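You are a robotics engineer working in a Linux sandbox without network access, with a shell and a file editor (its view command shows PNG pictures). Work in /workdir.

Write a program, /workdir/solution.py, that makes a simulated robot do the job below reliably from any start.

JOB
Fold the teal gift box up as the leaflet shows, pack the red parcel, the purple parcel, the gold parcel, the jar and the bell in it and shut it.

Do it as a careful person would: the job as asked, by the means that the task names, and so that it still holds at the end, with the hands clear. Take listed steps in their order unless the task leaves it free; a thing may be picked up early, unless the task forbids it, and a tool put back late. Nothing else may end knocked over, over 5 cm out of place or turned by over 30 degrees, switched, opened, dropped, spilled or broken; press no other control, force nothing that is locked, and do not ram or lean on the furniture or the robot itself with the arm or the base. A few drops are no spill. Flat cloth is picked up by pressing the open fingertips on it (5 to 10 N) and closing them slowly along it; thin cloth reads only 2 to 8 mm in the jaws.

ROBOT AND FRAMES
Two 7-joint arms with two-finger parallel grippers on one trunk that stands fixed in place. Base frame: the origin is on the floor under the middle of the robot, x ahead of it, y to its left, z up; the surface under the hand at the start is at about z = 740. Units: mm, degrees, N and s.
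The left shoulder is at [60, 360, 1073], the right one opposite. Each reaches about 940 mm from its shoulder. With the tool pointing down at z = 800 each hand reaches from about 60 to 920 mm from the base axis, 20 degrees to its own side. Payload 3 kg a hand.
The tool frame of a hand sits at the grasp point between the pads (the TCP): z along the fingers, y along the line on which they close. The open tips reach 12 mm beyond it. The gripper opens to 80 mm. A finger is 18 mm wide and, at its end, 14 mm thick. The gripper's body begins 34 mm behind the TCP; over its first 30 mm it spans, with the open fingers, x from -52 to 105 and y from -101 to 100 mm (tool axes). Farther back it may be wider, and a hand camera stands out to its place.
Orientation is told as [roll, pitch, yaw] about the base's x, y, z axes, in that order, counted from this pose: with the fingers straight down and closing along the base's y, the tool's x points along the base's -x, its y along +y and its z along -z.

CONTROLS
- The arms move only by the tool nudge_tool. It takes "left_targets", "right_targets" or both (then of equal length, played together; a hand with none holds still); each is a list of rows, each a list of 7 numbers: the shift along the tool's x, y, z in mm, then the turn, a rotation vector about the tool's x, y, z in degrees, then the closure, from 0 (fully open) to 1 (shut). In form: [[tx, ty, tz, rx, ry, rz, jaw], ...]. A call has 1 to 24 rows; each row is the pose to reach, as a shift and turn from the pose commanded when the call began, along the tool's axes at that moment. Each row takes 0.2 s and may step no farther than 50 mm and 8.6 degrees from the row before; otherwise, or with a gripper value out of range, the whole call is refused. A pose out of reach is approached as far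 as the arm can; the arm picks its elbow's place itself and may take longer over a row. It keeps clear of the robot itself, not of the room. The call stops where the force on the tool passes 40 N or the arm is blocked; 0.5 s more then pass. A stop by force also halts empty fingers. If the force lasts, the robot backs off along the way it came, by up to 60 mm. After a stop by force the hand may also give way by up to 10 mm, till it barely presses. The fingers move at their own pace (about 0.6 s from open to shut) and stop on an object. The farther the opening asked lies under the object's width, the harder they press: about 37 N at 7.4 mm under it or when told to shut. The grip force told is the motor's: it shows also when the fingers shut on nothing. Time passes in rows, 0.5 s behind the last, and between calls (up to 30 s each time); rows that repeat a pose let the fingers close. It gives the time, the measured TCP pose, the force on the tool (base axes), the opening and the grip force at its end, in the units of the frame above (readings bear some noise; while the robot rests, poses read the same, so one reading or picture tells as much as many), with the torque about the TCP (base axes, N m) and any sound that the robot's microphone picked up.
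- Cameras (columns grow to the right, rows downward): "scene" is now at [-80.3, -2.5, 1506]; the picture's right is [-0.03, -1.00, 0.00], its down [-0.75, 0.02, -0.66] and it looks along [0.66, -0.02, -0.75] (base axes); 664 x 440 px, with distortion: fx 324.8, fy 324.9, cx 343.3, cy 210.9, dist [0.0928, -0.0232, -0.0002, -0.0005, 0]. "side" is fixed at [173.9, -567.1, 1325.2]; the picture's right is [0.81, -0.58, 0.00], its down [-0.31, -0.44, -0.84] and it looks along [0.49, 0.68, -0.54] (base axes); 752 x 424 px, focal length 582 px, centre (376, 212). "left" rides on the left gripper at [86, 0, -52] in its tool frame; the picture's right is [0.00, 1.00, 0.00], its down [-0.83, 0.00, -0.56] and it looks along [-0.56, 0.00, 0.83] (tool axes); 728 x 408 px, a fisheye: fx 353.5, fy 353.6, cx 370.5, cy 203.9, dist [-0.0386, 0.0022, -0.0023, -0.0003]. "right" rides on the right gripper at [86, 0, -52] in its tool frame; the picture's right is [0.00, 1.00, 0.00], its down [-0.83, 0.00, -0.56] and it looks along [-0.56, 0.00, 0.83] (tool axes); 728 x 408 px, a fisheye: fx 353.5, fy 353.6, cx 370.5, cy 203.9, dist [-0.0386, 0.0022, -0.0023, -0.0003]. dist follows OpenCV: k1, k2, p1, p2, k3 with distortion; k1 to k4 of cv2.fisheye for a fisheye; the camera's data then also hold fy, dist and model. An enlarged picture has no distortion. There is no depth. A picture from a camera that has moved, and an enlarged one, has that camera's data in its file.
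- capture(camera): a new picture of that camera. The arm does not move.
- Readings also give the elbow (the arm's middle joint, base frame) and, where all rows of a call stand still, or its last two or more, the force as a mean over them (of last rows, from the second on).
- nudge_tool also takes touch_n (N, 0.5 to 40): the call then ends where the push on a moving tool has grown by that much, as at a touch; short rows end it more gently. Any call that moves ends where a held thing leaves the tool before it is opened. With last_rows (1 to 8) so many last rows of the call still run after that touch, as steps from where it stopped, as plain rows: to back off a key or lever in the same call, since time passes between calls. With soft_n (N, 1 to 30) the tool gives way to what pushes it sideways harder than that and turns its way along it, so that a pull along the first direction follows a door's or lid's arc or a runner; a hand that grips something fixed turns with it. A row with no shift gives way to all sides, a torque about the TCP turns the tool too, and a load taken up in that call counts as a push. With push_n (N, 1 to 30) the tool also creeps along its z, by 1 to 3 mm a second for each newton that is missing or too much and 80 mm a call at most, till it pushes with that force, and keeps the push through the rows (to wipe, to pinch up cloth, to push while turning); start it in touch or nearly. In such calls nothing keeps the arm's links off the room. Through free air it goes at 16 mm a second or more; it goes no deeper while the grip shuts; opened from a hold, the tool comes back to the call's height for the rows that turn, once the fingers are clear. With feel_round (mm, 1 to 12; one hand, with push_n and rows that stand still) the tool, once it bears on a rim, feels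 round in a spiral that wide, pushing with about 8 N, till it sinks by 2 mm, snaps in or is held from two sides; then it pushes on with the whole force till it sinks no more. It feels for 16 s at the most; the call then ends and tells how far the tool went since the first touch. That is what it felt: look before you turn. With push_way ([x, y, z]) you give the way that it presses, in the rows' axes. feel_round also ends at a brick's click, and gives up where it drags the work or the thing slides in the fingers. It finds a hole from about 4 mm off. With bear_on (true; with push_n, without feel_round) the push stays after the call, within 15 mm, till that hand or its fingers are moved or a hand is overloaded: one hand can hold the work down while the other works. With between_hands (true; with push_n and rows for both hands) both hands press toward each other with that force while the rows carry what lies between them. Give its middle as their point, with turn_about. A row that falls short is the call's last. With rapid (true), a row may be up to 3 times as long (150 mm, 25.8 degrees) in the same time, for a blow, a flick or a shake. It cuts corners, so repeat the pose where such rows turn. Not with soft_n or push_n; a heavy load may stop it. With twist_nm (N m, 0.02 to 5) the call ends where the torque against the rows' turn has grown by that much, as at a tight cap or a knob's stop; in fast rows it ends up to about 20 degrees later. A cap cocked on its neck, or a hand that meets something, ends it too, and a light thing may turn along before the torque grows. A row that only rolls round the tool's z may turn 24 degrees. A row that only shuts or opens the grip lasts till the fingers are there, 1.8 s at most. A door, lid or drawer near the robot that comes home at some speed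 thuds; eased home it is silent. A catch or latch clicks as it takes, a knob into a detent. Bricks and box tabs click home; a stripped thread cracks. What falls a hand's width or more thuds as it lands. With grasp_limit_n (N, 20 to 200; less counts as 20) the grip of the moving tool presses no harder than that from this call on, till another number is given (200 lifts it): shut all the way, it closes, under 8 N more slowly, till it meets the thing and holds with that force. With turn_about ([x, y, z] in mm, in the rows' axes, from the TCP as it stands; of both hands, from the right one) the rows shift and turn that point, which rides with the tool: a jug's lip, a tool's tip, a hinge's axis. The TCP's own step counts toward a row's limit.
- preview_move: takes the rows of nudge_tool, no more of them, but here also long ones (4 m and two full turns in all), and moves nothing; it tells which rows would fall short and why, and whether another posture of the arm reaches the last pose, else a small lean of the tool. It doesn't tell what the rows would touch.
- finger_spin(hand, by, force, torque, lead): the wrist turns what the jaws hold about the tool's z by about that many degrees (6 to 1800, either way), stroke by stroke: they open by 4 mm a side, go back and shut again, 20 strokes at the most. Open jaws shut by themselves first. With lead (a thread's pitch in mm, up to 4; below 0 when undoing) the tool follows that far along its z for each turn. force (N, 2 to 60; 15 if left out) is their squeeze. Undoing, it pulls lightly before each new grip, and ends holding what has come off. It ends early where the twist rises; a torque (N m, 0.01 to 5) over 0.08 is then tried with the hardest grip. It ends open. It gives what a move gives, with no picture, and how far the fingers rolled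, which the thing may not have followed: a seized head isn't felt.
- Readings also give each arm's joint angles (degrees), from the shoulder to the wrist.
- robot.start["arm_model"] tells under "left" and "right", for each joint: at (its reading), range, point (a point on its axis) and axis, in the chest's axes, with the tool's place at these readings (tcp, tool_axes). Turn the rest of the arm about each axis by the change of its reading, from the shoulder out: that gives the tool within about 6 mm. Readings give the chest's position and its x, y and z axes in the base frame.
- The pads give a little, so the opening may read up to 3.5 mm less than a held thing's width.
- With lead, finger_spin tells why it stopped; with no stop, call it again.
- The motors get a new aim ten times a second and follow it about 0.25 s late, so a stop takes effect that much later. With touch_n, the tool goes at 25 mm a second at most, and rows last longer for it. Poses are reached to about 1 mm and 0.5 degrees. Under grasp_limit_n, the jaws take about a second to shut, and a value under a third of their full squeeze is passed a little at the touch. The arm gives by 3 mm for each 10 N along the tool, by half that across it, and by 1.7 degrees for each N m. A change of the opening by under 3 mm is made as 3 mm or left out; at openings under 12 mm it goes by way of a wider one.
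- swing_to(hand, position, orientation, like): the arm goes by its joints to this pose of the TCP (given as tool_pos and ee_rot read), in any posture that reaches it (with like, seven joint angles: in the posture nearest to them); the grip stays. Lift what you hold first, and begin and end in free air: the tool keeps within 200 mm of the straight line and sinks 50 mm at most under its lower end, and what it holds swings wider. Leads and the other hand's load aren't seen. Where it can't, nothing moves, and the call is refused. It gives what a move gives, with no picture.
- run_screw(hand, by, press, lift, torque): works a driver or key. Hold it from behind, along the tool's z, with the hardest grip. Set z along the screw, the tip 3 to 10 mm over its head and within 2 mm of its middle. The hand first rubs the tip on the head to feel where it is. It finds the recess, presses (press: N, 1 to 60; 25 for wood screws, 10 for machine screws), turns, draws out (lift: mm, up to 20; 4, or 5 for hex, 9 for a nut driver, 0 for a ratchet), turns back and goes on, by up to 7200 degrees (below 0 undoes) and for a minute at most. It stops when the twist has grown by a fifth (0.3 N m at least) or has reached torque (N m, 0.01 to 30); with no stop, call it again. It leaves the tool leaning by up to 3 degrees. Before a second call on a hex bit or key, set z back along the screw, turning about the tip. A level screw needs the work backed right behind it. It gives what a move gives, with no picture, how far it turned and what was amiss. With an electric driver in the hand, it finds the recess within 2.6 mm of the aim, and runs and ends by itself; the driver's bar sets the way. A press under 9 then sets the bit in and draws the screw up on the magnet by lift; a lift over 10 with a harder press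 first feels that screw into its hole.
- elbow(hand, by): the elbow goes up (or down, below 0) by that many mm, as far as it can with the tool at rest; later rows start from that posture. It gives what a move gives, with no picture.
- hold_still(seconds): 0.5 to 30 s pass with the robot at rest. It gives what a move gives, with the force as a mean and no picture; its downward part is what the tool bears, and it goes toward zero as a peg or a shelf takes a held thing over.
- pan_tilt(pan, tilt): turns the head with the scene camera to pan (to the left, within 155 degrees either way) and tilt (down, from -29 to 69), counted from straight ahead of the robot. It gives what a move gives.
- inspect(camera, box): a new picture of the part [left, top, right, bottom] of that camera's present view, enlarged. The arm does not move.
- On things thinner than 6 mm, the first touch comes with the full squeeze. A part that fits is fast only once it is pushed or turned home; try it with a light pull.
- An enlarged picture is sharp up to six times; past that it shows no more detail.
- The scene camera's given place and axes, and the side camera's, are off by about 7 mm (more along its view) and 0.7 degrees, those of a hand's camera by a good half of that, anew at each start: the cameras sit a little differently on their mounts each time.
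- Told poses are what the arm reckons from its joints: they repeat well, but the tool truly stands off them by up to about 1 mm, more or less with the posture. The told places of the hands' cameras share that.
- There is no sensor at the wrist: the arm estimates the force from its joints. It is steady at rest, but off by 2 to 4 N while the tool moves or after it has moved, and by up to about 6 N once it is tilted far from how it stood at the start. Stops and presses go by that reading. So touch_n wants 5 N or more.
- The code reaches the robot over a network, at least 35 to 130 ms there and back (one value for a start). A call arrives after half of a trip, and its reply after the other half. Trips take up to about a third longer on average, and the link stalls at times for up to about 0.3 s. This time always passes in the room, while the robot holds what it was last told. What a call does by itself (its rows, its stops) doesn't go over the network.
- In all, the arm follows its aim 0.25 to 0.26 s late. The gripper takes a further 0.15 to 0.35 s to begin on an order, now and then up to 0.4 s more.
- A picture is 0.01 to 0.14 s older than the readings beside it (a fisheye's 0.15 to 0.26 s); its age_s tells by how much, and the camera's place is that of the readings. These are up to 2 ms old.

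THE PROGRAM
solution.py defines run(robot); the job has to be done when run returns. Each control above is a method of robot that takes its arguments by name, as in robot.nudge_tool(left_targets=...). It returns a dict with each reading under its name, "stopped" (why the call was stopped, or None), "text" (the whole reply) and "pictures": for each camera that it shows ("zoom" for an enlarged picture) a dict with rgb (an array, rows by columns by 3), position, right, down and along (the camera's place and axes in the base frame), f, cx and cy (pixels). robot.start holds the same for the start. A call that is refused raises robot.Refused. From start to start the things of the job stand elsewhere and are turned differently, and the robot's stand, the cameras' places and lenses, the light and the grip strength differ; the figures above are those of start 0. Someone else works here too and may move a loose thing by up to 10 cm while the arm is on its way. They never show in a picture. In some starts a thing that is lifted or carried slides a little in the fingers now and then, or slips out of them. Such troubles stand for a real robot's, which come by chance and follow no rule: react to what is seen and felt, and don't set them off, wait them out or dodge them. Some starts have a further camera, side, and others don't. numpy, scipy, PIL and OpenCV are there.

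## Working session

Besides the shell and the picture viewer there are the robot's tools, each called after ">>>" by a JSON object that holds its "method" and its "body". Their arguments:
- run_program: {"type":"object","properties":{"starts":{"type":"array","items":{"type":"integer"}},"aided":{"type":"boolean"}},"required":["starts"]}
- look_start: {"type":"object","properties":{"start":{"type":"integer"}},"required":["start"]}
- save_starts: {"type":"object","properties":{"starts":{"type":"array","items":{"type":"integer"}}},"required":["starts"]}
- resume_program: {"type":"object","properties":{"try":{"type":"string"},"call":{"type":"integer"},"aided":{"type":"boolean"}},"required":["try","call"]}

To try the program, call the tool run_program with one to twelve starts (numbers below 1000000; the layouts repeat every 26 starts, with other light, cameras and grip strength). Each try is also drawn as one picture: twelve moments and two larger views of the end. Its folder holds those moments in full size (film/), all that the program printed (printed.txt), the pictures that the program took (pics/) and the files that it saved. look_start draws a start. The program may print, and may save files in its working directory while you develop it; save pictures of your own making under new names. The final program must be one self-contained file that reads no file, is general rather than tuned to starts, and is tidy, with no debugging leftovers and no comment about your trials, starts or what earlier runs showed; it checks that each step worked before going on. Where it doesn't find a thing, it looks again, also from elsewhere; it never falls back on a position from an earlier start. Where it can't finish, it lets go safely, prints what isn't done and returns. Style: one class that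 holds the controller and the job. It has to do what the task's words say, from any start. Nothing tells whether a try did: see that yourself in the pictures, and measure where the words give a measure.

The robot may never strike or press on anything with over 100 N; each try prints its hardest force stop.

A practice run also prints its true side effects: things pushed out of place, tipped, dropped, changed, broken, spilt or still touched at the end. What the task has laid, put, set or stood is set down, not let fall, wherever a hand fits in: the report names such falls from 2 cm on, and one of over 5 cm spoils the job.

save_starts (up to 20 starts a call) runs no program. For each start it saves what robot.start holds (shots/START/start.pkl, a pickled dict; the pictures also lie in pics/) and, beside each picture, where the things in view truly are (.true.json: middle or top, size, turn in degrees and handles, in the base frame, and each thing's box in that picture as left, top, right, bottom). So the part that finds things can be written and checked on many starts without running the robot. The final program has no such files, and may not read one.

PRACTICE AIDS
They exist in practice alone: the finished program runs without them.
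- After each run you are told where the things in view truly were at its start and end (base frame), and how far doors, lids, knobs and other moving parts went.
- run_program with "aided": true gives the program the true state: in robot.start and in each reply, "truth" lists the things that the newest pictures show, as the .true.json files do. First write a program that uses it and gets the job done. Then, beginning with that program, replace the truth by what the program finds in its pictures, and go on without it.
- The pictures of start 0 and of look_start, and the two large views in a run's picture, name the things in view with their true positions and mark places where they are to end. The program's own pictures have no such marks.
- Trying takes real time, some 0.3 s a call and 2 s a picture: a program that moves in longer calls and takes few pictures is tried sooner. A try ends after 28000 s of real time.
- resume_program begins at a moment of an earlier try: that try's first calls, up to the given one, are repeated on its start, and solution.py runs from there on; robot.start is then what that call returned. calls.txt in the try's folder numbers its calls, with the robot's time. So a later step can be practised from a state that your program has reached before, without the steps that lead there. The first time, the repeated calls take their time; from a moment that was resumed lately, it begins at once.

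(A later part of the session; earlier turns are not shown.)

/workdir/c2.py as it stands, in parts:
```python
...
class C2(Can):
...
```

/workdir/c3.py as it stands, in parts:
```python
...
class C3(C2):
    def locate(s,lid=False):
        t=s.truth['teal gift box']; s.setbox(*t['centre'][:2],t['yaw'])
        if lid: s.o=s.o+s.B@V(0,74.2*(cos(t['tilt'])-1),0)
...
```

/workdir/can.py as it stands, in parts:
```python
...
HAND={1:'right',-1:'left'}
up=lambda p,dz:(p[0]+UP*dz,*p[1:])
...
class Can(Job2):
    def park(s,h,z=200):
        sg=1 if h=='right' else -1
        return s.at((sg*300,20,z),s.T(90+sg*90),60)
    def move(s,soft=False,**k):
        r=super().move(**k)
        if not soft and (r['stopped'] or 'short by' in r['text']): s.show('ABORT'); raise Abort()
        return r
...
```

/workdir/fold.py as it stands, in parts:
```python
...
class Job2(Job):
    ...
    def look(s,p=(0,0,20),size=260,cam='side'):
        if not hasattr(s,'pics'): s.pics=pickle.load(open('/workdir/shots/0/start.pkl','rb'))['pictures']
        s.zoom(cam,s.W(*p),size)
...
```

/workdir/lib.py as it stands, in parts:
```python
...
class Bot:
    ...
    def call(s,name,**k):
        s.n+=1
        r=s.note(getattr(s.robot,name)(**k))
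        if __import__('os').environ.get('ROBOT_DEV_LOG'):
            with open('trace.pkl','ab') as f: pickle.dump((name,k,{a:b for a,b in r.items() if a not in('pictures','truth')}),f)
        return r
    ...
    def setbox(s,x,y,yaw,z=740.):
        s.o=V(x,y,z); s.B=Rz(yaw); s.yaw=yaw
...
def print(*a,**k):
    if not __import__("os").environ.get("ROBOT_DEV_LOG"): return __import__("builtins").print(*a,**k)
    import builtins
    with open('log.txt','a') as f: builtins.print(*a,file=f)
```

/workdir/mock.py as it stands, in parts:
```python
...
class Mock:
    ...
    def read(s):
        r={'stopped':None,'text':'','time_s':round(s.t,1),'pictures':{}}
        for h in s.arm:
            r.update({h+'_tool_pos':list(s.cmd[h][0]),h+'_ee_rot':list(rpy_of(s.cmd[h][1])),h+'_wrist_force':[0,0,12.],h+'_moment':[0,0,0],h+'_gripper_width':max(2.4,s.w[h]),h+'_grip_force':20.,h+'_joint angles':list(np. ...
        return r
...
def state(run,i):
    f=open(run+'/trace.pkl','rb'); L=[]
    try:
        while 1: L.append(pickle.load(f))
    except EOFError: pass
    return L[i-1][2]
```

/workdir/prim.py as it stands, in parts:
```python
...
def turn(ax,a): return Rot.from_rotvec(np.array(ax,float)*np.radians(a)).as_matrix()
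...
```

```bash
cd /workdir
cat > c4.py <<'E'
from c2 import *
U=V(1,0,0)
def frame(z,x): return np.array([x,np.cross(z,x),z]).T
class C4(C2):
    def lidframe(s,b,c=0):
        t=V(0,cos(b+c),sin(b+c)); n=V(0,-t[2],t[1]); H=V(0,74.2,1.5)+45.1*V(0,cos(b),sin(b))
        return (lambda u,v:H+(v-119.3)*t+u*U),t,n
    def grip(s,H,e,n,k,a,p,r,w,off=0):
        """hand along a panel that is hinged at H (flat along e, folding toward n), leaning by p toward k"""
        d=e*cos(a)+n*sin(a); m=n*cos(a)-e*sin(a)
        return s.at(H+d*r+m*off,frame(-(d*cos(p)+k*sin(p)),s.cam*(k*cos(p)-d*sin(p))),w,(0,0,12))
    def back(s,x,ur=60,ul=-70,p=10):
        RR=s.T(180,-8); RL=s.T(0,-p); sy=np.sign(RL[1,1])
        s.wall=wall=lambda z,w,t=0:s.at((ur,-70.6,z),turn((1,0,0),t)@RR,w,(0,0,12))
        s.go('right',wall(14,30),wall(12,0),wall(12,0)); s.show('pinch',['right'])
        s.o[0]=x
        s.go('right',wall(30,0,2.5),wall(30,0,2.5),step=10); s.show('up',['right'])
        ledge=lambda v,z:s.at((ul,v,z),RL,80,(0,sy*40,-6))
        s.go('left',ledge(312,130),ledge(312,50),ledge(312,24),ledge(300,24),ledge(287,24),ledge(287,38)); s.show('hook')
        def B(a,out=0):
            if a<66: return ledge(74.2+213*cos(a)+(1.5+out)*sin(a),1.5+213*sin(a)-(1.5+out)*cos(a))
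            return s.at((ul,74.2+198*cos(a)+(1.5+out)*sin(a),1.5+198*sin(a)-(1.5+out)*cos(a)),RL,80,(0,sy*40,12))
        s.move(right=[wall(20,0,1),wall(11,0)],left=[B(11),B(13)]); s.show('down')
        s.go('left',*[B(a) for a in np.linspace(19,62,8)]); s.show('62')
        s.go('left',*[B(a) for a in (69,76,83,89,95,100)]); s.show('100')
        s.call('hold_still',seconds=2)
    def flap(s,b=56,ul=-70,p=10,top=110):
        s.cam=1
        def G(b,a,w,r=15,off=0):
            P,t,n=s.lidframe(b); return s.grip(P(ul,257.5),t,n,-U,a,p,r,w,off)
        s.go('left',G(92,0,80),G(92,0,0),G(92,0,0),G(92,0,0)); s.show('flap',['left'])
        s.go('left',*[G(x,(92-b-(x-b))*1.0,0) for x in np.linspace(92,b,6)[1:]],*[G(b,a,0) for a in np.linspace(92-b,top,12)[1:]]); s.show('turned',['left'])
        s.call('hold_still',seconds=2)
        s.go('left',*[G(b,a,0) for a in np.linspace(top,66,7)[1:]]); s.show('back',['left'])
        s.go('left',G(b,66,30),G(b,66,30,52)); s.show('off',['left'])
        s.go('left',G(b,33,30,52,5),G(b,0,30,40,8)); s.show('over',['left'])
        s.go('left',*[G(b,0,30,r,8) for r in (25,18,11,4,-3,-10,-17,-24,-30)]); s.show('in',['left'])
        s.go('left',G(b,0,20,-30,6),G(b,0,12,-30,4)); s.show(f'hem g{s.g("left")}',['left'])
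        s.call('hold_still',seconds=4)
        s.go('left',G(b,0,30,-28,8),G(b,0,40,-15,13),G(b,0,40,0,13),G(b,0,40,40,13)); s.show('rel',['left'])
        s.go('right',s.wall(11,40),s.wall(11,40),up(s.wall(11,40),70)); s.show('off',['right'])
    def wings(s,b=56,p=30,top=108,v=205):
        s.cam=-1; P,t,n=s.lidframe(b)
        def G(sg,a,w,r=16,off=0): return s.grip(P(sg*116.4,v),sg*U,n,t,a,p,r,w,off)
        both=lambda f,**k:s.move(left=f(-1),right=f(1),**k)
        s.move(left=[s.at((-200,120,230),s.T(0,-30),70)],right=[s.at((200,0,200),s.T(180,-30),70)])
        both(lambda sg:[up(G(sg,0,70,70),40),G(sg,0,70,50),G(sg,0,70)]); s.show('around')
        both(lambda sg:[G(sg,0,0)]*3); s.show('pinched')
        for sg in (1,-1):
            h=HAND[sg]
            s.go(h,*[G(sg,a,0) for a in np.linspace(0,top,15)[1:]]); s.show('turned',[h])
            s.call('hold_still',seconds=1.5)
            s.go(h,*[G(sg,a,0) for a in np.linspace(top,60,7)[1:]]); s.show('back',[h])
        both(lambda sg:[G(sg,60,30),G(sg,60,30,52),G(sg,30,28,52,5),G(sg,0,28,40,7.5)]); s.show('over')
        both(lambda sg:[G(sg,0,28,r,7.5) for r in (25,18,11,4,-3,-10,-17,-24)]); s.show('in')
        both(lambda sg:[G(sg,0,22,-24,7),G(sg,0,16,-24,6)]); s.show(f'hem g{s.g("left")} {s.g("right")}')
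        s.call('hold_still',seconds=4)
        both(lambda sg:[G(sg,0,30,-22,8),G(sg,0,38,-12,12),G(sg,0,38,0,12),G(sg,0,38,45,12),up(G(sg,0,38,70,12),50)]); s.show('rel')
E
cat > solution.py <<'E'
import sys,os; sys.path.insert(0,'/workdir'); os.environ['ROBOT_DEV_LOG']='1'
from c4 import *
def run(robot):
    try: main(C4(robot))
    except Abort: pass
def main(s):
    s.locate()
    s.back(460); s.look((0,100,80),300)
    s.flap(); s.look((0,100,80),300); s.locate()
    s.wings(); s.look((0,100,80),300)
E
cat > /tmp/t3.py <<'E'
import sys; sys.path.insert(0,'/workdir')
from mock import *
import builtins,solution,c4,c2,can,fold,lib
for m in (c4,c2,lib,can,fold): m.print=lambda *a,**k:None
r=Mock(0,state('/workdir/runs/050_start0',16),True); s=c4.C4(r); s.look=lambda *a:None; s.setbox(481,191,-90); s.locate=lambda *a:None
def show(t,*a):
    builtins.print(t,[l[1] for l in r.log],min([l[3] for l in r.log]or[0]),'err',max([l[2] for l in r.log]or[0]),'dq',max([l[4] for l in r.log]or[0]),np.degrees(r.q['left']).astype(int),np.degrees(r.q['right']).astype(int)); r.log.clear()
s.show=show
solution.main(s); builtins.print(r.t)
E
python /tmp/t3.py
```

```text
pinch [146] (55, 'rj6') err 0 dq 13 [-30  10  23 140  -8  29 -90] [ 23  42  27 116 -34  22 -14]
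up [148] (53, 'rj4') err 0 dq 2 [-30  10  23 140  -8  29 -90] [ 26  37  25 120 -35  20 -10]
hook [123] (38, 'lj4') err 0 dq 8 [-14  46  22 101 -11  34 -78] [ 26  37  25 120 -35  20 -10]
down [127] (53, 'lj2') err 0 dq 2 [-15  44  23 103 -11  34 -78] [ 25  41  26 118 -34  20 -12]
62 [116] (45, 'lj4') err 0 dq 4 [-27  13  35 129   3  38 -84] [ 25  41  26 118 -34  20 -12]
100 [85] (22, 'lj4') err 0 dq 7 [ -26  -15   39  152   29   41 -101] [ 25  41  26 118 -34  20 -12]
flap [97] (27, 'lj4') err 0 dq 6 [-31  -3  41 142  19  38 -95] [ 25  41  26 118 -34  20 -12]
turned [18] (0, 'lj6') err 345 dq 11 [ -8  33  17 157  -1 -33 -97] [ 25  41  26 118 -34  20 -12]
back [16] (0, 'lj6') err 258 dq 12 [-17  15  24 142  -7  -9 -80] [ 25  41  26 118 -34  20 -12]
off [50] (24, 'lj6') err 0 dq 19 [-36   9  43 146  -9  -5 -78] [ 25  41  26 118 -34  20 -12]
over [75] (32, 'lj4') err 0 dq 12 [-25  47  43  78 -12  95 -68] [ 25  41  26 118 -34  20 -12]
in [148] (52, 'lj2') err 0 dq 3 [-29  45  43  92 -12  84 -69] [ 25  41  26 118 -34  20 -12]
hem g20.0 [149] (52, 'lj2') err 0 dq 0 [-29  46  43  91 -13  84 -69] [ 25  41  26 118 -34  20 -12]
rel [149] (52, 'lj2') err 0 dq 9 [-26  47  44  80 -12  94 -68] [ 25  41  26 118 -34  20 -12]
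off [169] (52, 'rj4') err 0 dq 4 [-26  47  44  80 -12  94 -68] [ 18  32  34 122 -28  26 -16]
around [193, 263] (22, 'rj2') err 0 dq 15 [-56  55  49 104  17  71 -89] [-28  76  65 100   2  36 -63]
pinched [263] (22, 'rj2') err 0 dq 0 [-56  55  49 104  17  71 -89] [-28  76  65 100   2  36 -63]
turned [140, 118] (24, 'rj2') err 0 dq 10 [-56  55  49 104  17  71 -89] [ 88  53 -51  98  15  40  53]
back [125] (30, 'rj6') err 0 dq 11 [-56  55  49 104  17  71 -89] [ 24  33  17 117  29  -2 -14]
turned [46, 2] (26, 'lj6') err 0 dq 19 [ 76  35 -57 140  43   5  -1] [ 24  33  17 117  29  -2 -14]
back [15] (26, 'lj6') err 0 dq 19 [-52  25  55 139  48   8 -71] [ 24  33  17 117  29  -2 -14]
over [118] (27, 'rj2') err 0 dq 15 [-57  53  47 103  18  74 -91] [-30  72  64 104   9  37 -67]
in [183] (25, 'rj2') err 0 dq 2 [-53  53  49 108  20  67 -90] [-21  74  63  97   9  34 -65]
hem g20.0 20.0 [183] (24, 'rj2') err 0 dq 0 [-53  53  49 107  20  67 -90] [-21  74  63  97   9  34 -65]
rel [187] (25, 'rj2') err 0 dq 3 [-61  48  49 103  19  80 -90] [-37  66  68 109  10  39 -65]
60.80000000000029
```

```bash
cd /workdir && python - <<'E'
s=open('c4.py').read()
s=s.replace("def flap(s,b=56,ul=-70,p=10,top=110):","def flap(s,b=56,ul=-80,p=50,top=112):")
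s=s.replace("def G(b,a,w,r=15,off=0):","def G(b,a,w,r=17,off=0,p=p):")
s=s.replace("""        s.go('left',G(92,0,80),G(92,0,0),G(92,0,0),G(92,0,0)); s.show('flap',['left'])
        s.go('left',*[G(x,(92-b-(x-b))*1.0,0) for x in np.linspace(92,b,6)[1:]],*[G(b,a,0) for a in np.linspace(92-b,top,12)[1:]]); s.show('turned',['left'])
""","""        s.go('left',G(90,0,80,p=10),G(75,15,80,p=25),G(b+4,10,80,p=40),G(b,0,80),G(b,0,0),G(b,0,0),G(b,0,0)); s.show('flap',['left'])
        s.go('left',*[G(b,a,0) for a in np.linspace(0,top,16)[1:]]); s.show('turned',['left'])
""")
s=s.replace("""        s.go('left',G(b,33,30,52,5),G(b,0,30,40,8)); s.show('over',['left'])
        s.go('left',*[G(b,0,30,r,8) for r in (25,18,11,4,-3,-10,-17,-24,-30)]); s.show('in',['left'])
""","""        s.go('left',G(b,33,30,52,5,30),G(b,0,30,40,8,10)); s.show('over',['left']); G=lambda *a,G=G:G(*a,p=10)
        s.go('left',*[G(b,0,30,r,8) for r in (25,18,11,4,-3,-10,-17,-24,-30)]); s.show('in',['left'])
""")
open('c4.py','w').write(s)
E
cat > /tmp/t5.py <<'E'
import sys; sys.path.insert(0,'/workdir')
from mock import *
import builtins,solution,c4,c2,can,fold,lib
for m in (c4,c2,lib,can,fold): m.print=lambda *a,**k:None
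for x0,y0 in ((460,191),(580,190),(580,260),(350,190),(350,100),(480,300)):
  for p in (40,60):
    r=Mock(0,state('/workdir/runs/050_start0',16),True); s=c4.C4(r); s.look=lambda *a:None; s.setbox(x0,y0,-90); s.locate=lambda *a:None
    out=[]
    def show(t,*a):
        if r.log:
            g=min(l[1] for l in r.log); m=min(l[3] for l in r.log); e=max(l[2] for l in r.log); dq=max(l[4] for l in r.log)
            if g<20 or m[0]<10 or e>1 or dq>25: out.append(f'{t}:g{g} {m[1]}={m[0]} e{e} dq{dq};')
        r.log.clear()
    s.show=show
    s.move(left=[s.park('left')],right=[s.at((60,-70,60),s.T(180),30)]); r.log.clear()
    s.back(x0); s.flap(p=p); s.wings()
    builtins.print(x0,y0,p,*out)
E
python /tmp/t5.py
```

```text
460 191 40 turned:g39 lj7=0 e19 dq83; back:g47 lj7=7 e0 dq8; in:g18 lj2=24 e0 dq3; hem g20.0:g16 lj2=24 e0 dq0; rel:g18 lj2=24 e0 dq8; off:g-7 rj4=52 e0 dq4; turned:g-49 lj2=23 e0 dq7; back:g-39 lj2=25 e0 dq7;
460 191 60 turned:g159 lj7=0 e0 dq22; back:g159 lj7=7 e0 dq9; turned:g1 lj6=26 e0 dq19; back:g13 lj6=27 e0 dq18;
580 190 40 flap:g104 lj2=22 e5 dq24; turned:g118 lj2=5 e0 dq22; over:g144 lj4=12 e90 dq34; in:g105 lj4=0 e209 dq38; hem g20.0:g150 lj4=25 e6 dq4; rel:g136 lj4=15 e78 dq17; around:g183 rj2=16 e0 dq37;
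580 190 60 turned:g159 lj7=4 e0 dq9; over:g119 lj4=0 e59 dq24; in:g116 lj4=0 e173 dq29; hem g20.0:g150 lj4=25 e6 dq4; rel:g118 lj4=0 e94 dq21; around:g135 lj2=0 e444 dq29; pinched:g280 lj2=0 e87 dq0; turned:g170 lj2=0 e598 dq11; back:g-19 lj2=0 e570 dq12; over:g209 lj2=0 e477 dq10; in:g207 lj2=0 e110 dq2; hem g20.0 20.0:g206 lj2=0 e110 dq1; rel:g211 lj2=0 e130 dq4;
580 260 40 flap:g103 lj4=0 e37 dq22; turned:g-42 lj2=0 e693 dq18; back:g178 lj2=0 e636 dq4; off:g174 lj2=0 e467 dq4; over:g117 lj2=0 e447 dq61; in:g72 lj4=0 e150 dq51; hem g20.0:g113 lj4=24 e5 dq3; rel:g82 lj4=0 e170 dq30; around:g151 rj2=11 e3 dq33; in:g183 rj2=5 e2 dq7; hem g20.0 20.0:g184 rj2=6 e3 dq2; rel:g187 rj2=5 e1 dq16;
580 260 60 turned:g159 lj7=1 e0 dq13; back:g159 lj7=9 e0 dq10; over:g85 lj4=0 e185 dq44; in:g83 lj4=1 e91 dq43; hem g20.0:g113 lj4=24 e5 dq3; rel:g62 lj4=7 e283 dq24; around:g117 lj2=0 e431 dq25; pinched:g261 lj2=0 e66 dq2; turned:g202 lj2=0 e603 dq9; back:g109 lj2=0 e583 dq8; over:g254 lj2=0 e458 dq10; in:g201 lj2=0 e88 dq7; hem g20.0 20.0:g201 lj2=0 e87 dq2; rel:g205 lj2=0 e95 dq16;
350 190 40 100:g85 lj4=5 e0 dq9; turned:g29 lj5=0 e179 dq74; back:g36 lj7=5 e0 dq8; over:g5 lj4=20 e0 dq7; in:g-9 lj2=24 e0 dq2; hem g20.0:g-8 lj2=24 e0 dq0; rel:g-8 lj2=24 e0 dq6; off:g-56 rj4=40 e0 dq6; around:g-28 rj4=15 e0 dq23; turned:g-6 rj6=16 e0 dq20; back:g-4 rj6=17 e0 dq23; turned:g-50 lj4=17 e0 dq7; back:g-50 lj4=17 e0 dq7;
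350 190 60 100:g85 lj4=5 e0 dq9; turned:g-8 lj7=0 e136 dq59; back:g-10 lj7=7 e0 dq7; off:g-10 lj2=21 e0 dq5; over:g-87 lj2=6 e0 dq7; in:g-86 lj2=0 e0 dq2; hem g20.0:g-62 lj2=0 e0 dq0; rel:g-87 lj2=1 e0 dq6; off:g-95 rj4=40 e0 dq6; around:g-72 lj2=5 e0 dq23; turned:g-64 rj6=16 e0 dq20; back:g-53 rj6=17 e0 dq23; turned:g-37 lj2=7 e0 dq6; back:g-34 lj2=8 e0 dq6; over:g2 lj4=13 e0 dq14;
350 100 40 hook:g129 lj4=9 e0 dq7; turned:g89 lj5=0 e143 dq52; back:g101 lj5=0 e0 dq9; around:g123 rj4=6 e0 dq32; turned:g118 rj6=14 e0 dq29; back:g118 rj6=23 e0 dq35;
350 100 60 hook:g129 lj4=9 e0 dq7; turned:g47 lj7=0 e51 dq76; back:g55 lj7=7 e0 dq7; over:g15 lj2=22 e0 dq8; in:g11 lj2=19 e0 dq2; hem g20.0:g11 lj2=18 e0 dq0; rel:g13 lj2=19 e0 dq6; off:g-16 rj4=25 e0 dq13; around:g1 rj4=6 e0 dq32; turned:g9 rj6=14 e0 dq29; back:g7 rj6=23 e0 dq35; turned:g10 lj4=19 e0 dq7; back:g13 lj4=19 e0 dq7;
480 300 40 turned:g138 lj7=0 e0 dq20; back:g142 lj7=7 e0 dq11; turned:g1 lj6=28 e0 dq15; back:g11 lj6=28 e0 dq16;
480 300 60 turned:g159 lj7=0 e0 dq18; back:g159 lj7=8 e0 dq9; turned:g1 lj6=28 e0 dq15; back:g12 lj6=28 e0 dq16;
```

```bash
cd /workdir && python - <<'E'
s=open('c4.py').read()
s=s.replace("RL=s.T(0,-p); sy","RL=s.T(180,p); sy")
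a=s.index("    def flap("); b=s.index("    def wings(")
s=s[:a]+'''    def flap(s,b=56,ul=-80,p=55,top=108,hem=False):
        s.cam=-1
        def G(b,a,w,r=19,off=0,p=p):
            P,t,n=s.lidframe(b); return s.grip(P(ul,257.5),t,n,-U,a,p,r,w,off)
        s.go('left',G(90,0,80,p=10),G(75,5,80,p=35),G(b+4,0,80),G(b,0,80),G(b,0,0),G(b,0,0),G(b,0,0)); s.show('flap',['left'])
        s.go('left',*[G(b,a,0) for a in np.linspace(0,top,16)[1:]]); s.show('turned',['left'])
        s.call('hold_still',seconds=2)
        s.go('left',*[G(b,a,0) for a in np.linspace(top,66,7)[1:]]); s.show('back',['left'])
        s.go('left',G(b,66,30),G(b,66,30,52)); s.show('off',['left'])
        if hem:
            s.go('left',G(b,33,30,52,5,45),G(b,0,30,40,8,35)); s.show('over',['left']); G=lambda *a,G=G:G(*a,p=35)
            s.go('left',*[G(b,0,30,r,8) for r in (25,18,11,4,-3,-10,-17,-24)]); s.show('in',['left'])
            s.go('left',G(b,0,20,-24,6),G(b,0,12,-24,4)); s.show(f'hem g{s.g("left")}',['left'])
            s.call('hold_still',seconds=4)
            s.go('left',G(b,0,30,-22,8),G(b,0,40,-15,13),G(b,0,40,0,13),G(b,0,40,40,13)); s.show('rel',['left'])
        s.go('right',s.wall(11,40),s.wall(11,40),up(s.wall(11,40),70)); s.show('off',['right'])
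'''+s[b:]
open('c4.py','w').write(s)
E
sed -i 's/for p in (40,60)/for p in (55,)/; s/s.flap(p=p)/s.flap(p=p,hem=True)/' /tmp/t5.py; python /tmp/t5.py; python /tmp/t3.py; cat tools/edge.json
```

```text
460 191 55 turned:g3 lj6=27 e0 dq18; back:g16 lj6=27 e0 dq18;
580 190 55 over:g158 lj7=10 e15 dq36; in:g157 lj4=6 e10 dq40; rel:g165 lj7=9 e25 dq15; around:g35 lj2=0 e421 dq14; pinched:g281 lj2=0 e87 dq0; turned:g170 lj2=0 e598 dq11; back:g-19 lj2=0 e570 dq12; over:g209 lj2=0 e477 dq10; in:g207 lj2=0 e110 dq2; hem g20.0 20.0:g206 lj2=0 e110 dq1; rel:g211 lj2=0 e130 dq4;
580 260 55 over:g158 lj7=14 e36 dq38; in:g139 lj4=15 e48 dq19; rel:g129 lj4=9 e34 dq16; around:g154 rj2=11 e37 dq14; in:g183 rj2=5 e2 dq7; hem g20.0 20.0:g184 rj2=6 e3 dq2; rel:g187 rj2=5 e1 dq16;
350 190 55 hook:g123 lj4=9 e0 dq11; 100:g47 lj4=5 e0 dq9; turned:g44 lj5=0 e0 dq26; back:g48 lj5=2 e0 dq22;
350 100 55 hook:g128 lj7=5 e0 dq12; down:g132 lj7=6 e0 dq2; 62:g116 lj7=6 e0 dq7; around:g186 rj4=7 e0 dq11; turned:g118 rj6=14 e0 dq28; back:g125 rj6=13 e0 dq35; turned:g38 lj5=0 e0 dq21; back:g48 lj5=1 e0 dq21;
480 300 55 turned:g-3 lj6=28 e0 dq14; back:g8 lj6=28 e0 dq15;
pinch [146] (55, 'rj6') err 0 dq 13 [-30  10  23 140  -8  29 -90] [ 23  42  27 116 -34  22 -14]
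up [148] (53, 'rj4') err 0 dq 2 [-30  10  23 140  -8  29 -90] [ 26  37  25 120 -35  20 -10]
hook [146, 129] (32, 'lj7') err 0 dq 8 [  6  43   0 101  16  34  83] [ 26  37  25 120 -35  20 -10]
down [134] (35, 'lj7') err 0 dq 2 [  6  41   0 103  16  34  83] [ 25  41  26 118 -34  20 -12]
62 [116] (32, 'lj7') err 0 dq 4 [  8  11   0 128  15  39  86] [ 25  41  26 118 -34  20 -12]
100 [47] (21, 'lj4') err 0 dq 6 [ 10 -12   1 153  16  38  88] [ 25  41  26 118 -34  20 -12]
flap [76] (27, 'lj4') err 0 dq 8 [-5 38 -2 94 51 90 78] [ 25  41  26 118 -34  20 -12]
turned [119] (39, 'lj4') err 0 dq 10 [-12  22   4 134 109  70 -55] [ 25  41  26 118 -34  20 -12]
back [125] (40, 'lj4') err 0 dq 10 [ -8  18   3 127  83  56   2] [ 25  41  26 118 -34  20 -12]
off [153] (42, 'lj4') err 0 dq 6 [ -8  12   3 131  82  57   4] [ 25  41  26 118 -34  20 -12]
off [145] (52, 'rj4') err 0 dq 4 [ -8  12   3 131  82  57   4] [ 18  32  34 122 -28  26 -16]
around [148, 263] (21, 'rj2') err 0 dq 8 [ -16   40    3  101   49   87 -109] [-28  78  66 100   0  36 -61]
pinched [263] (21, 'rj2') err 0 dq 0 [ -16   40    3  101   49   87 -109] [-28  78  66 100   0  36 -61]
turned [140, 118] (23, 'rj2') err 0 dq 10 [ -16   40    3  101   49   87 -109] [ 88  52 -50  98  14  39  53]
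back [125] (30, 'rj6') err 0 dq 10 [ -16   40    3  101   49   87 -109] [ 24  33  17 117  27  -3 -13]
turned [47, 0] (29, 'lj6') err 0 dq 14 [ 77  36 -57 139  48   6  -5] [ 24  33  17 117  27  -3 -13]
back [14] (28, 'lj6') err 0 dq 16 [-14  15  18 135  72  20 -86] [ 24  33  17 117  27  -3 -13]
over [118] (25, 'rj2') err 0 dq 15 [ -28   41   13  101   41   85 -106] [-31  73  64 104   6  37 -66]
in [183] (23, 'rj2') err 0 dq 2 [ -24   39   16  105   45   79 -105] [-22  75  64  98   6  34 -63]
hem g20.0 20.0 [183] (23, 'rj2') err 0 dq 0 [ -24   39   16  105   45   79 -105] [-22  75  64  97   6  34 -63]
rel [187] (23, 'rj2') err 0 dq 3 [ -30   35   13  101   40   90 -105] [-38  68  68 109   7  39 -64]
62.20000000000029
{"0": 396.0, "1": 449.0, "2": 351.0, "3": 297.0, "4": 378.0, "5": 389.0, "6": 387.0, "7": 491.0, "8": 440.0, "9": 408.0, "10": 394.0, "11": 448.0, "12": 387.0, "13": 211.0, "14": 387.0, "15": 449.0, "16": 356.0, "17": 446.0, "18": 445.0, "19": 486.0, "20": 548.0, "21": 428.0, "22": 398.0, "23": 400.0, "24": 385.0, "25": 341.0}
```

```bash
cd /workdir && cat >> c4.py <<'E'
    def shut(s,b0=56,ul=-50,ur=88):
        RR=s.T(180,-42); RL=s.T(0,-12); sy=np.sign(RL[1,1]); ax=-RR[:,2]
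        wall=lambda back,w:s.at(V(ur,-70.6,22)+ax*back,RR,w,(0,0,12))
        s.go('right',up(wall(60,36),40),wall(60,36),wall(0,36),wall(0,0),wall(0,0)); s.show('hold',['right'])
        def push(th,out=0,b=90):
            b=min(th,b); P,t,n=s.lidframe(b,th-b)
            p=P(ul,257.5)-n*(1.5+out)-V(0,0,10) if th<90 else P(ul,246)-n*(1.5+out)
            return s.at(p,RL,0,(0,-sy*(13 if th<90 else 10),12))
        s.go('left',up(push(b0,25),80),push(b0,25),push(b0,5),*[push(a) for a in np.linspace(b0,130,14)]); s.show('130'); s.look((0,20,70),200)
        s.go('right',wall(0,30),wall(0,30),wall(60,30),s.at((200,-120,120),s.T(180,-20),30)); s.show('off',['right'])
        for a in (140,150,160,166,172,178,181):
            s.go('left',push(a-2),push(a)); s.show(f'{a}',['left'])
            if a==160: s.look((0,20,40),160)
            if s.F('left')[2]>20: break
        s.look((0,20,40),160)
        s.call('hold_still',seconds=3)
        s.go('left',up(push(180),6),up(push(180),25),up(push(180),120)); s.show('rel',['left']); s.look((0,20,40),160)
E
python - <<'E'
s=open('/workdir/c4.py').read()
s=s.replace("""        for sg in (1,-1):
            h=HAND[sg]
""","""        for sg in (-1,1):
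            h=HAND[sg]
""").replace("np.linspace(top,60,7)[1:]]); s.show('back',[h])","np.linspace(top,54,8)[1:]]); s.show('back',[h])").replace("[G(sg,60,30),G(sg,60,30,52)","[G(sg,58,0),G(sg,58,30),G(sg,58,30,52)")
open('/workdir/c4.py','w').write(s)
E
cat > solution.py <<'E'
import sys,os; sys.path.insert(0,'/workdir'); os.environ['ROBOT_DEV_LOG']='1'
from c4 import *
def run(robot):
    try: main(C4(robot))
    except Abort: pass
def main(s):
    s.locate()
    s.back(460); s.look((0,100,80),300)
    s.flap(hem=True); s.look((0,100,80),300); s.locate()
    s.wings(); s.look((0,100,80),300); s.locate()
    s.move(left=[s.at((-150,200,260),s.T(0,-15),0)],right=[s.at((220,-70,150),s.T(180,-40),36)])
    s.shut()
E
python /tmp/t3.py | tail -24 | cut -c1-60
```

```text
rel [165] (32, 'lj7') err 0 dq 7 [-1 36 -2 87 34 91 87] [ 25
off [180] (52, 'rj4') err 0 dq 4 [-1 36 -2 87 34 91 87] [ 18
around [186, 366, 263] (21, 'rj2') err 0 dq 9 [ -25   41   1
pinched [263] (21, 'rj2') err 0 dq 0 [ -25   41   13  101   
turned [140, 118] (28, 'lj6') err 0 dq 16 [ 77  36 -57 139  
back [125] (28, 'lj6') err 0 dq 17 [-26  17  27 134  67  25 
turned [75, 54] (23, 'rj2') err 0 dq 10 [-26  17  27 134  67
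back [59] (29, 'rj6') err 0 dq 10 [-26  17  27 134  67  25 -
over [125] (25, 'rj2') err 0 dq 13 [ -35   42   22  102   36
in [183] (23, 'rj2') err 0 dq 2 [ -32   41   25  106   40   
hem g20.0 20.0 [183] (23, 'rj2') err 0 dq 0 [ -32   41   25 
rel [187] (23, 'rj2') err 0 dq 3 [ -38   37   22  101   36  
hold [364, 326] (13, 'rj6') err 0 dq 10 [-23  14  22 112  11
130 [134] (21, 'lj4') err 0 dq 5 [-16  -3  31 153  27  29 -9
off [134] (13, 'rj6') err 0 dq 12 [-16  -3  31 153  27  29 -
140 [176] (18, 'lj4') err 0 dq 2 [ -15   -3   32  155   30  
150 [168] (16, 'lj4') err 0 dq 3 [ -14   -1   32  157   32  
160 [155] (15, 'lj4') err 0 dq 4 [ -14    2   32  159   34  
166 [146] (15, 'lj4') err 0 dq 2 [ -14    4   33  159   35  
172 [139] (14, 'lj4') err 0 dq 2 [ -14    7   33  159   35  
178 [132] (15, 'lj4') err 0 dq 2 [ -13   11   32  159   35  
181 [128] (15, 'lj4') err 0 dq 1 [ -13   12   32  158   34  
rel [132] (13, 'lj4') err 0 dq 8 [ -15  -16   33  159   36  
91.00000000000048
```

>>> {"method": "resume_program", "body": {"try": "050_start0", "call": 91, "aided": true}}

```text
start 0: the program ran to its end; ended at 336 s after 56 calls; force stops 0; side effects: none; picture: runs/051_start0/film.png
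truly, at the start (base frame, mm): teal gift box middle [568.0, 123.0, 741.0], turned 4.0 degrees; red parcel middle [501.0, -100.0, 757.0], turned 152.0 degrees; teal gift box inside top [568.0, 125.0, 743.0], turned 4.0 degrees; purple parcel middle [614.0, -102.0, 757.0], turned -93.0 degrees; gold parcel middle [708.0, -207.0, 757.0], turned -125.0 degrees; jar middle [551.0, -200.0, 756.0], turned 7.0 degrees; bell middle [725.0, -69.0, 757.0], turned 180.0 degrees; teal gift box right back ear middle [705.0, 229.0, 741.0], turned to 0.0 degrees (shut 90.0, open 0.0); red saddle middle [598.0, -345.0, 760.0], turned -5.0 degrees; teal gift box back wall middle [561.0, 220.0, 741.0], turned to -0.0 degrees (shut 90.0, open 0.0); teal gift box right lid wing middle [688.0, 323.0, 741.0], turned to 0.0 degrees (shut 90.0, open 0.0); teal gift box lid middle [555.0, 311.0, 741.0], turned to 0.0 degrees (shut 90.0, open 0.0); teal gift box right side middle [712.0, 133.0, 741.0], turned to 0.0 degrees (shut 90.0, open 0.0); wooden elephant middle [714.0, -452.0, 791.0], turned -86.0 degrees; red wheel with axle middle [598.0, -470.0, 768.0], turned -69.0 degrees; yellow seat middle [503.0, -345.0, 751.0], turned 3.0 degrees
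truly, at the end (base frame, mm): teal gift box middle [459.0, 188.0, 742.0], turned -90.0 degrees; red parcel middle [500.0, -101.0, 757.0], turned 153.0 degrees; teal gift box inside top [461.0, 188.0, 743.0], turned -90.0 degrees; purple parcel middle [618.0, -100.0, 757.0], turned -97.0 degrees; gold parcel middle [708.0, -207.0, 757.0], turned -125.0 degrees; jar middle [551.0, -200.0, 756.0], turned 7.0 degrees; bell middle [725.0, -69.0, 757.0], turned 180.0 degrees; teal gift box wall top middle [388.0, 187.0, 787.0], turned to 85.7 degrees (shut 90.0, open 0.0); teal gift box right front ear middle [388.0, 94.0, 765.0], turned to 89.6 degrees (shut 90.0, open 0.0); teal gift box left front ear middle [387.0, 281.0, 764.0], turned to 89.6 degrees (shut 90.0, open 0.0); teal gift box inner wall middle [392.0, 187.0, 765.0], turned to 93.4 degrees (shut 90.0, open 0.0); teal gift box front wall middle [384.0, 187.0, 764.0], turned to 89.3 degrees (shut 90.0, open 0.0); teal gift box right side middle [459.0, 66.0, 764.0], turned to 89.0 degrees (shut 90.0, open 0.0); teal gift box left side middle [458.0, 309.0, 764.0], turned to 89.0 degrees (shut 90.0, open 0.0); teal gift box left back ear middle [530.0, 284.0, 764.0], turned to 88.4 degrees (shut 90.0, open 0.0); teal gift box back wall middle [556.0, 188.0, 742.0], turned to -0.0 degrees (shut 90.0, open 0.0)
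truly, parts that move: teal gift box right back ear turns from 90 (shut) to 0 (open) degrees: 0 at the start, 0 to 88.8 on the way, 88 at the end; teal gift box back wall turns from 90 (shut) to 0 (open) degrees: -0 at the start, -0.1 to -0 on the way, -0 at the end; teal gift box right lid wing turns from 90 (shut) to 0 (open) degrees: 0 at the start, 0 to 0.4 on the way, 0.4 at the end; teal gift box lid turns from 90 (shut) to 0 (open) degrees: 0 at the start, -1.1 to 0 on the way, 0 at the end; teal gift box right side turns from 90 (shut) to 0 (open) degrees: 0 at the start, 0 to 90 on the way, 89 at the end; teal gift box inner wall turns from 90 (shut) to 0 (open) degrees: 40.3 at the start, 38.2 to 108.3 on the way, 93.4 at the end; teal gift box wall top turns from 90 (shut) to 0 (open) degrees: 96.1 at the start, 72 to 97.3 on the way, 85.7 at the end; teal gift box front wall turns from 90 (shut) to 0 (open) degrees: 89.4 at the start, 88.5 to 90.6 on the way, 89.3 at the end
```

```bash
cd /workdir && ./q 200; ./m 1 '*zoom' 3 620
```

```text
17:48:48
== 051_start0
#1 pinch: r [ 62. -70.5 23.6] F[-0.5 -0.3 -2.9] w9.2 j[27, -34, 22, -14] || RFE=89.6 FW=89.5 IW=94.0 WT=86.6 RS=89.0 RBE=88.1 LS=89.0 LFE=89.6 LBE=88.5 box[481, 191, 742] y-90.0 t0
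#2 up: r [ 62. -71.2 41.5] F[-0.2 -0.3 -2.7] w9.2 j[25, -35, 20, -10] || LLW=0.8 box[460, 191, 762] y-90.0 t2
#4 hook: l [-68.2 246.7 31.3] F[-0.9 -0.1 0. ] w79.8 j[0, 16, 34, 83] | r [ 61.9 -71. 41.4] F[ 0.3 -0.3 -3.3] w9.2 j[25, -36, 20, -10] || LF=1.2 L=-1.1 box[460, 191, 760] y-90.0 t1
#5 down: l [-68.1 241.3 41.1] F[ 0.2 -0.1 1.5] w79.8 j[0, 17, 34, 83] | r [ 62. -70.5 23.6] F[-2.1 1.4 -0.4] w9.2 j[26, -35, 20, -11] || L=0.0 box[460, 191, 741] y-90.0 t0
#6 62: l [-68.4 135.2 182.8] F[-0.1 0.7 -0.7] w79.8 j[0, 15, 39, 86] | r [ 62.2 -71.2 23.4] F[-0.6 -0.1 1.6] w9.2 j[26, -35, 20, -11] || box[459, 191, 741] y-90.0 t0
#7 100: l [-72.6 0.9 208.5] F[ 1.1 -0.4 0.1] w79.8 j[0, 16, 37, 88] | r [ 62.2 -71.1 23.4] F[-1.5 0.1 1.1] w9.2 j[26, -34, 20, -11] || box[460, 191, 741] y-90.0 t0
#10 flap: l [-89.7 190.6 174.7] F[-0.9 -0.7 2.9] w0.0 j[-2, 51, 90, 79] || box[460, 191, 741] y-90.0 t0
#11 turned: l [-89.7 151.8 160.8] F[-2.2 0.9 0.2] w0.0 j[5, 109, 70, -55] || box[460, 191, 741] y-90.0 t0
#13 back: l [-89.2 162.5 175.9] F[-0.8 0.8 0.6] w0.0 j[4, 83, 56, 2] || box[460, 191, 742] y-90.0 t0
#14 off: l [-89.8 144.9 203.3] F[ 1.1 -1. -1.1] w30.0 j[4, 82, 57, 4] || box[460, 191, 741] y-90.0 t0
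#15 over: l [-86.3 197.7 199.6] F[-0.9 2.2 2.2] w30.0 j[-1, 34, 92, 87] || box[460, 191, 741] y-90.0 t0
#16 in: l [-86.7 161.8 146.2] F[-2. -0.7 1.1] w30.0 j[-2, 34, 84, 82] || box[460, 191, 742] y-90.0 t0
#17 hem g0.0: l [-86.6 165.1 143.6] F[-2.2 0.3 0.8] w12.0 j[-1, 34, 84, 82] || box[460, 191, 741] y-90.0 t0
#19 rel: l [-87.2 193.8 201.5] F[-2.1 0.2 0.4] w40.0 j[-1, 34, 91, 87] || box[460, 191, 742] y-90.0 t0
#20 off: r [ 61.7 -70.7 92.3] F[ 1.5 0.4 -4.4] w40.0 j[33, -28, 26, -16] || IW=92.7 box[459, 191, 742] y-90.0 t0
#24 around: l [-142.5 150.3 114.4] F[-0.4 1.1 -1.7] w70.0 j[13, 43, 83, -106] | r [142.9 150.1 114.9] F[ 1.1 2.6 -1.9] w70.0 j[66, 1, 36, -62] || box[459, 191, 742] y-90.0 t0
#25 pinched: l [-142.5 150.2 114.4] F[-0.3 1. -1.7] w0.0 j[13, 43, 83, -106] | r [143.1 150.2 115.1] F[ 0.8 2.5 -1.9] w0.0 j[66, 1, 36, -62] || box[459, 191, 742] y-90.0 t0
#27 turned: l [-108.6 130.2 128.7] F[-0.3 -0.4 0.1] w0.0 j[-57, 46, 6, -4] || box[459, 191, 742] y-90.0 t0
#29 back: l [-131.6 132.7 126.7] F[-1.2 0. -0.3] w0.0 j[35, 64, 23, -86] || box[459, 191, 742] y-90.0 t0
#31 turned: r [108.9 130.3 129.1] F[ 1.4 -2.1 -1.4] w0.0 j[-50, 13, 40, 54] || box[459, 191, 742] y-90.0 t0
#33 back: r [132.9 132.4 127.6] F[ 0.8 1.5 -1.5] w0.0 j[30, 24, -4, -19] || box[459, 191, 742] y-90.0 t0
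#34 over: l [-166. 144.6 118.9] F[ 0.4 -0.8 0.1] w26.9 j[28, 33, 80, -101] | r [167.7 144.2 119.4] F[-0.7 1.3 -1.5] w26.9 j[64, 6, 36, -66] || box[459, 191, 742] y-90.0 t0
#35 in: l [-102.4 144.6 119.2] F[-0.9 0.2 1.9] w26.9 j[31, 36, 74, -100] | r [103.4 144.6 119.3] F[-0.4 1.9 -2.6] w26.9 j[64, 7, 34, -63] || box[459, 191, 742] y-90.0 t0
#36 hem g0.0 0.0: l [-102.4 145.2 118.1] F[-1.4 0.5 1.4] w16.0 j[31, 36, 74, -100] | r [103.4 144.9 118.2] F[-0.5 0.1 -3.2] w16.0 j[64, 7, 34, -63] || box[459, 191, 742] y-90.0 t0
#38 rel: l [-195.9 141. 170.5] F[-0.1 0.4 -0.6] w38.1 j[29, 33, 86, -100] | r [197.8 140.4 172.1] F[-1.3 3.8 -4.9] w38.1 j[68, 8, 39, -64] || box[459, 191, 742] y-90.0 t0
#41 hold: r [ 96.2 -70.4 31.1] F[-1.5 1.8 -1.6] w9.2 j[48, 1, -19, -68] || IW=94.1 box[459, 188, 742] y-90.0 t0
#42 130: l [-52.4 3.4 156.6] F[-1.3 1.4 0.5] w0.0 j[39, 29, 29, -100] | r [ 96. -70.3 31.1] F[-1. 3.1 -1.7] w9.2 j[48, 1, -19, -68] || box[459, 188, 742] y-90.0 t0
#44 off: r [ 200.1 -120.2 120.5] F[-1.8 0. -1.2] w30.2 j[64, 14, 3, -58] || WT=85.7 box[459, 188, 742] y-90.0 t0
#45 140: l [-52.3 -12.7 141. ] F[ 0.1 1.2 -0.5] w0.0 j[39, 32, 26, -102] || box[459, 188, 742] y-90.0 t0
#46 150: l [-51.7 -25.1 123.1] F[-1.1 -0.3 0.7] w0.0 j[39, 33, 22, -103] || box[459, 188, 742] y-90.0 t0
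#47 160: l [-52.2 -34.8 102.8] F[ 0.1 -0.5 0. ] w0.0 j[40, 34, 17, -104] || box[459, 188, 742] y-90.0 t0
#49 166: l [-52.4 -38.7 90.3] F[ 0.5 -0. 1.8] w0.0 j[39, 34, 14, -104] || box[459, 188, 742] y-90.0 t0
#50 172: l [-52.6 -41.2 77.8] F[-0.4 0.4 1.9] w0.0 j[39, 33, 11, -104] || box[459, 188, 742] y-90.0 t0
#51 178: l [-51.8 -42.8 64.1] F[0.3 2. 1.4] w0.0 j[37, 31, 8, -103] || box[459, 188, 742] y-90.0 t0
#52 181: l [-52.1 -42.8 58.1] F[0.7 0.9 0.3] w0.0 j[37, 30, 7, -103] || box[459, 188, 742] y-90.0 t0
#55 rel: l [-53. -43.1 179.7] F[0.2 1. 0.4] w0.0 j[41, 40, 37, -105] || box[459, 188, 742] y-90.0 t0
/workdir/runs/051_start0 8
```

```bash
cd /workdir && python - <<'E'
s=open('c4.py').read()
a=s.index("    def back("); b=s.index("    def flap(")
s=s[:a]+'''    def back(s,x,ur=60,ul=-80,p=55,b0=56,tilt=42):
        RR=s.T(180,-8); s.cam=-1; E=V(0,-75.5,0)
        def tipped(pose,f):
            M=s.B@turn(U,f)@s.B.T; o=s.W(*E); return (o+M@(pose[0]-o)+UP*min(f,14)*1.5,M@pose[1],pose[2])
        s.wall=wall=lambda z,w:s.at((ur,-70.6,z),RR,w,(0,0,12))
        def G(b,a,w,r=19,off=0,p=p):
            P,t,n=s.lidframe(b); return s.grip(P(ul,257.5),t,n,-U,a,p,r,w,off)
        s.go('right',wall(14,30),wall(12,0),wall(12,0)); s.show('pinch',['right'])
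        s.o[0]=x
        s.go('right',*[tipped(wall(12,0),f) for f in np.linspace(0,tilt,11)[1:]]); s.show('up',['right'])
        s.go('left',s.at((-250,150,250),s.T(150,0),80),tipped(G(0,0,80,75),tilt),tipped(G(0,0,80),tilt),*[tipped(G(0,0,0),tilt)]*3); s.show('flap',['left'])
        fs=np.linspace(tilt,0,11)[1:]
        s.move(right=[tipped(wall(12-(f==0),0),f) for f in fs],left=[tipped(G((tilt-f)*1.3,0,0),f) for f in fs]); s.show('down')
        s.go('left',*[G(b,0,0) for b in np.linspace(tilt*1.3,94,8)[1:]]); s.show('94',['left'])
        s.call('hold_still',seconds=3)
        s.go('left',*[G(b,0,0) for b in np.linspace(94,b0,7)[1:]]); s.show('rest',['left'])
'''+s[b:]
s=s.replace("        s.go('left',G(90,0,80,p=10),G(75,5,80,p=35),G(b+4,0,80),G(b,0,80),G(b,0,0),G(b,0,0),G(b,0,0)); s.show('flap',['left'])\n","")
open('c4.py','w').write(s)
E
python /tmp/t3.py | head -12 | cut -c1-140; python /tmp/t5.py | cut -c1-250
```

```text
pinch [146] (55, 'rj6') err 0 dq 13 [-30  10  23 140  -8  29 -90] [ 23  42  27 116 -34  22 -14]
up [156] (45, 'rj6') err 0 dq 10 [-30  10  23 140  -8  29 -90] [ 76  34 -16 121 -95  23  62]
flap [209, 210] (10, 'lj7') err 0 dq 8 [-21  37  16  87  42  99 101] [ 76  34 -16 121 -95  23  62]
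down [193] (19, 'lj7') err 0 dq 10 [-20  40  16  93  41  85  85] [ 27  40  24 119 -31  19 -14]
94 [128] (34, 'lj4') err 0 dq 8 [-27   4  20 139  63  63  36] [ 27  40  24 119 -31  19 -14]
rest [135] (35, 'lj7') err 0 dq 9 [-22  39  17  95  41  84  83] [ 27  40  24 119 -31  19 -14]
turned [119] (40, 'lj4') err 0 dq 11 [-39  25  31 133 104  60 -57] [ 27  40  24 119 -31  19 -14]
back [125] (40, 'lj4') err 0 dq 11 [-33  20  30 128  78  49   3] [ 27  40  24 119 -31  19 -14]
off [153] (42, 'lj4') err 0 dq 7 [-34  14  30 131  78  52   5] [ 27  40  24 119 -31  19 -14]
over [157] (25, 'lj7') err 0 dq 14 [-18  38  19  87  23  87  93] [ 27  40  24 119 -31  19 -14]
in [163] (26, 'lj7') err 0 dq 3 [-18  37  19  98  23  79  89] [ 27  40  24 119 -31  19 -14]
hem g20.0 [164] (30, 'lj7') err 0 dq 0 [-18  37  19  97  23  79  89] [ 27  40  24 119 -31  19 -14]
460 191 55 flap:g210 lj7=7 e0 dq8;
580 190 55 flap:g155 lj4=0 e89 dq52; down:g157 lj7=0 e34 dq18; 94:g-48 lj1=0 e771 dq246; rest:g236 lj1=0 e869 dq9; turned:g212 lj1=0 e845 dq10; back:g231 lj1=0 e747 dq10; off:g231 lj1=0 e699 dq5; over:g218 lj1=0 e803 dq9; in:g204 lj3=0 e807 dq6; hem 
580 260 55 flap:g47 lj4=0 e132 dq60; down:g50 lj4=0 e80 dq33; 94:g-41 lj2=0 e474 dq22; rest:g146 lj2=0 e301 dq19; turned:g149 lj2=0 e466 dq16; back:g168 lj2=0 e450 dq3; off:g166 lj2=0 e379 dq6; over:g142 lj2=0 e359 dq55; in:g121 lj4=6 e91 dq45; rel:g
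350 190 55 flap:g174 lj4=9 e0 dq8; rest:g135 lj4=23 e0 dq29; turned:g103 lj6=0 e0 dq20; back:g114 lj6=4 e0 dq23;
350 100 55 flap:g147 lj7=5 e0 dq10; turned:g119 lj2=0 e0 dq13; back:g125 lj2=5 e0 dq8; around:g186 rj4=7 e0 dq12; turned:g116 lj6=0 e0 dq23; back:g125 lj6=4 e0 dq31; turned:g54 rj6=14 e0 dq29; back:g59 rj6=24 e0 dq37; over:g125 lj2=5 e0 dq19; in:g183
480 300 55 flap:g140 lj7=8 e0 dq13;
```

>>> {"method": "resume_program", "body": {"try": "050_start0", "call": 91, "aided": true}}

```text
start 0: the program ran to its end; ended at 339 s after 55 calls; force stops 0; side effects: none; picture: runs/052_start0/film.png
truly, at the start (base frame, mm): teal gift box middle [568.0, 123.0, 741.0], turned 4.0 degrees; red parcel middle [501.0, -100.0, 757.0], turned 152.0 degrees; teal gift box inside top [568.0, 125.0, 743.0], turned 4.0 degrees; purple parcel middle [614.0, -102.0, 757.0], turned -93.0 degrees; gold parcel middle [708.0, -207.0, 757.0], turned -125.0 degrees; jar middle [551.0, -200.0, 756.0], turned 7.0 degrees; bell middle [725.0, -69.0, 757.0], turned 180.0 degrees; teal gift box right back ear middle [705.0, 229.0, 741.0], turned to 0.0 degrees (shut 90.0, open 0.0); red saddle middle [598.0, -345.0, 760.0], turned -5.0 degrees; teal gift box back wall middle [561.0, 220.0, 741.0], turned to -0.0 degrees (shut 90.0, open 0.0); teal gift box right lid wing middle [688.0, 323.0, 741.0], turned to 0.0 degrees (shut 90.0, open 0.0); teal gift box lid middle [555.0, 311.0, 741.0], turned to 0.0 degrees (shut 90.0, open 0.0); teal gift box right side middle [712.0, 133.0, 741.0], turned to 0.0 degrees (shut 90.0, open 0.0); wooden elephant middle [714.0, -452.0, 791.0], turned -86.0 degrees; red wheel with axle middle [598.0, -470.0, 768.0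], turned -69.0 degrees; yellow seat middle [503.0, -345.0, 751.0], turned 3.0 degrees
truly, at the end (base frame, mm): teal gift box middle [432.0, 169.0, 741.0], turned -82.0 degrees; red parcel middle [500.0, -101.0, 757.0], turned 153.0 degrees; teal gift box inside top [433.0, 169.0, 743.0], turned -82.0 degrees; purple parcel middle [618.0, -100.0, 757.0], turned -97.0 degrees; gold parcel middle [708.0, -207.0, 757.0], turned -125.0 degrees; jar middle [551.0, -200.0, 756.0], turned 7.0 degrees; bell middle [725.0, -69.0, 757.0], turned 180.0 degrees; teal gift box wall top middle [361.0, 159.0, 787.0], turned to 85.0 degrees (shut 90.0, open 0.0); teal gift box right front ear middle [374.0, 66.0, 765.0], turned to 89.6 degrees (shut 90.0, open 0.0); teal gift box inner wall middle [365.0, 159.0, 765.0], turned to 94.1 degrees (shut 90.0, open 0.0); teal gift box front wall middle [358.0, 158.0, 764.0], turned to 89.4 degrees (shut 90.0, open 0.0); teal gift box right side middle [448.0, 48.0, 764.0], turned to 88.9 degrees (shut 90.0, open 0.0); teal gift box left side middle [415.0, 289.0, 764.0], turned to 89.0 degrees (shut 90.0, open 0.0); teal gift box left back ear middle [489.0, 274.0, 764.0], turned to 88.9 degrees (shut 90.0, open 0.0); teal gift box back wall middle [524.0, 182.0, 754.0], turned to 32.3 degrees (shut 90.0, open 0.0); teal gift box right back ear middle [515.0, 83.0, 764.0], turned to 88.7 degrees (shut 90.0, open 0.0)
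truly, parts that move: teal gift box right back ear turns from 90 (shut) to 0 (open) degrees: 0 at the start, 0 to 89.2 on the way, 88.7 at the end; teal gift box back wall turns from 90 (shut) to 0 (open) degrees: -0 at the start, -1.4 to 32.3 on the way, 32.3 at the end; teal gift box right lid wing turns from 90 (shut) to 0 (open) degrees: 0 at the start, -0.9 to 0.4 on the way, -0.9 at the end; teal gift box lid turns from 90 (shut) to 0 (open) degrees: 0 at the start, -1.6 to 13.1 on the way, -1.5 at the end; teal gift box right side turns from 90 (shut) to 0 (open) degrees: 0 at the start, 0 to 89 on the way, 88.9 at the end; teal gift box front wall turns from 90 (shut) to 0 (open) degrees: 89.4 at the start, 89.3 to 89.8 on the way, 89.4 at the end; teal gift box inner wall turns from 90 (shut) to 0 (open) degrees: 93 at the start, 93 to 94.8 on the way, 94.1 at the end; teal gift box wall top turns from 90 (shut) to 0 (open) degrees: 86.1 at the start, 85 to 86.6 on the way, 85 at the end
```

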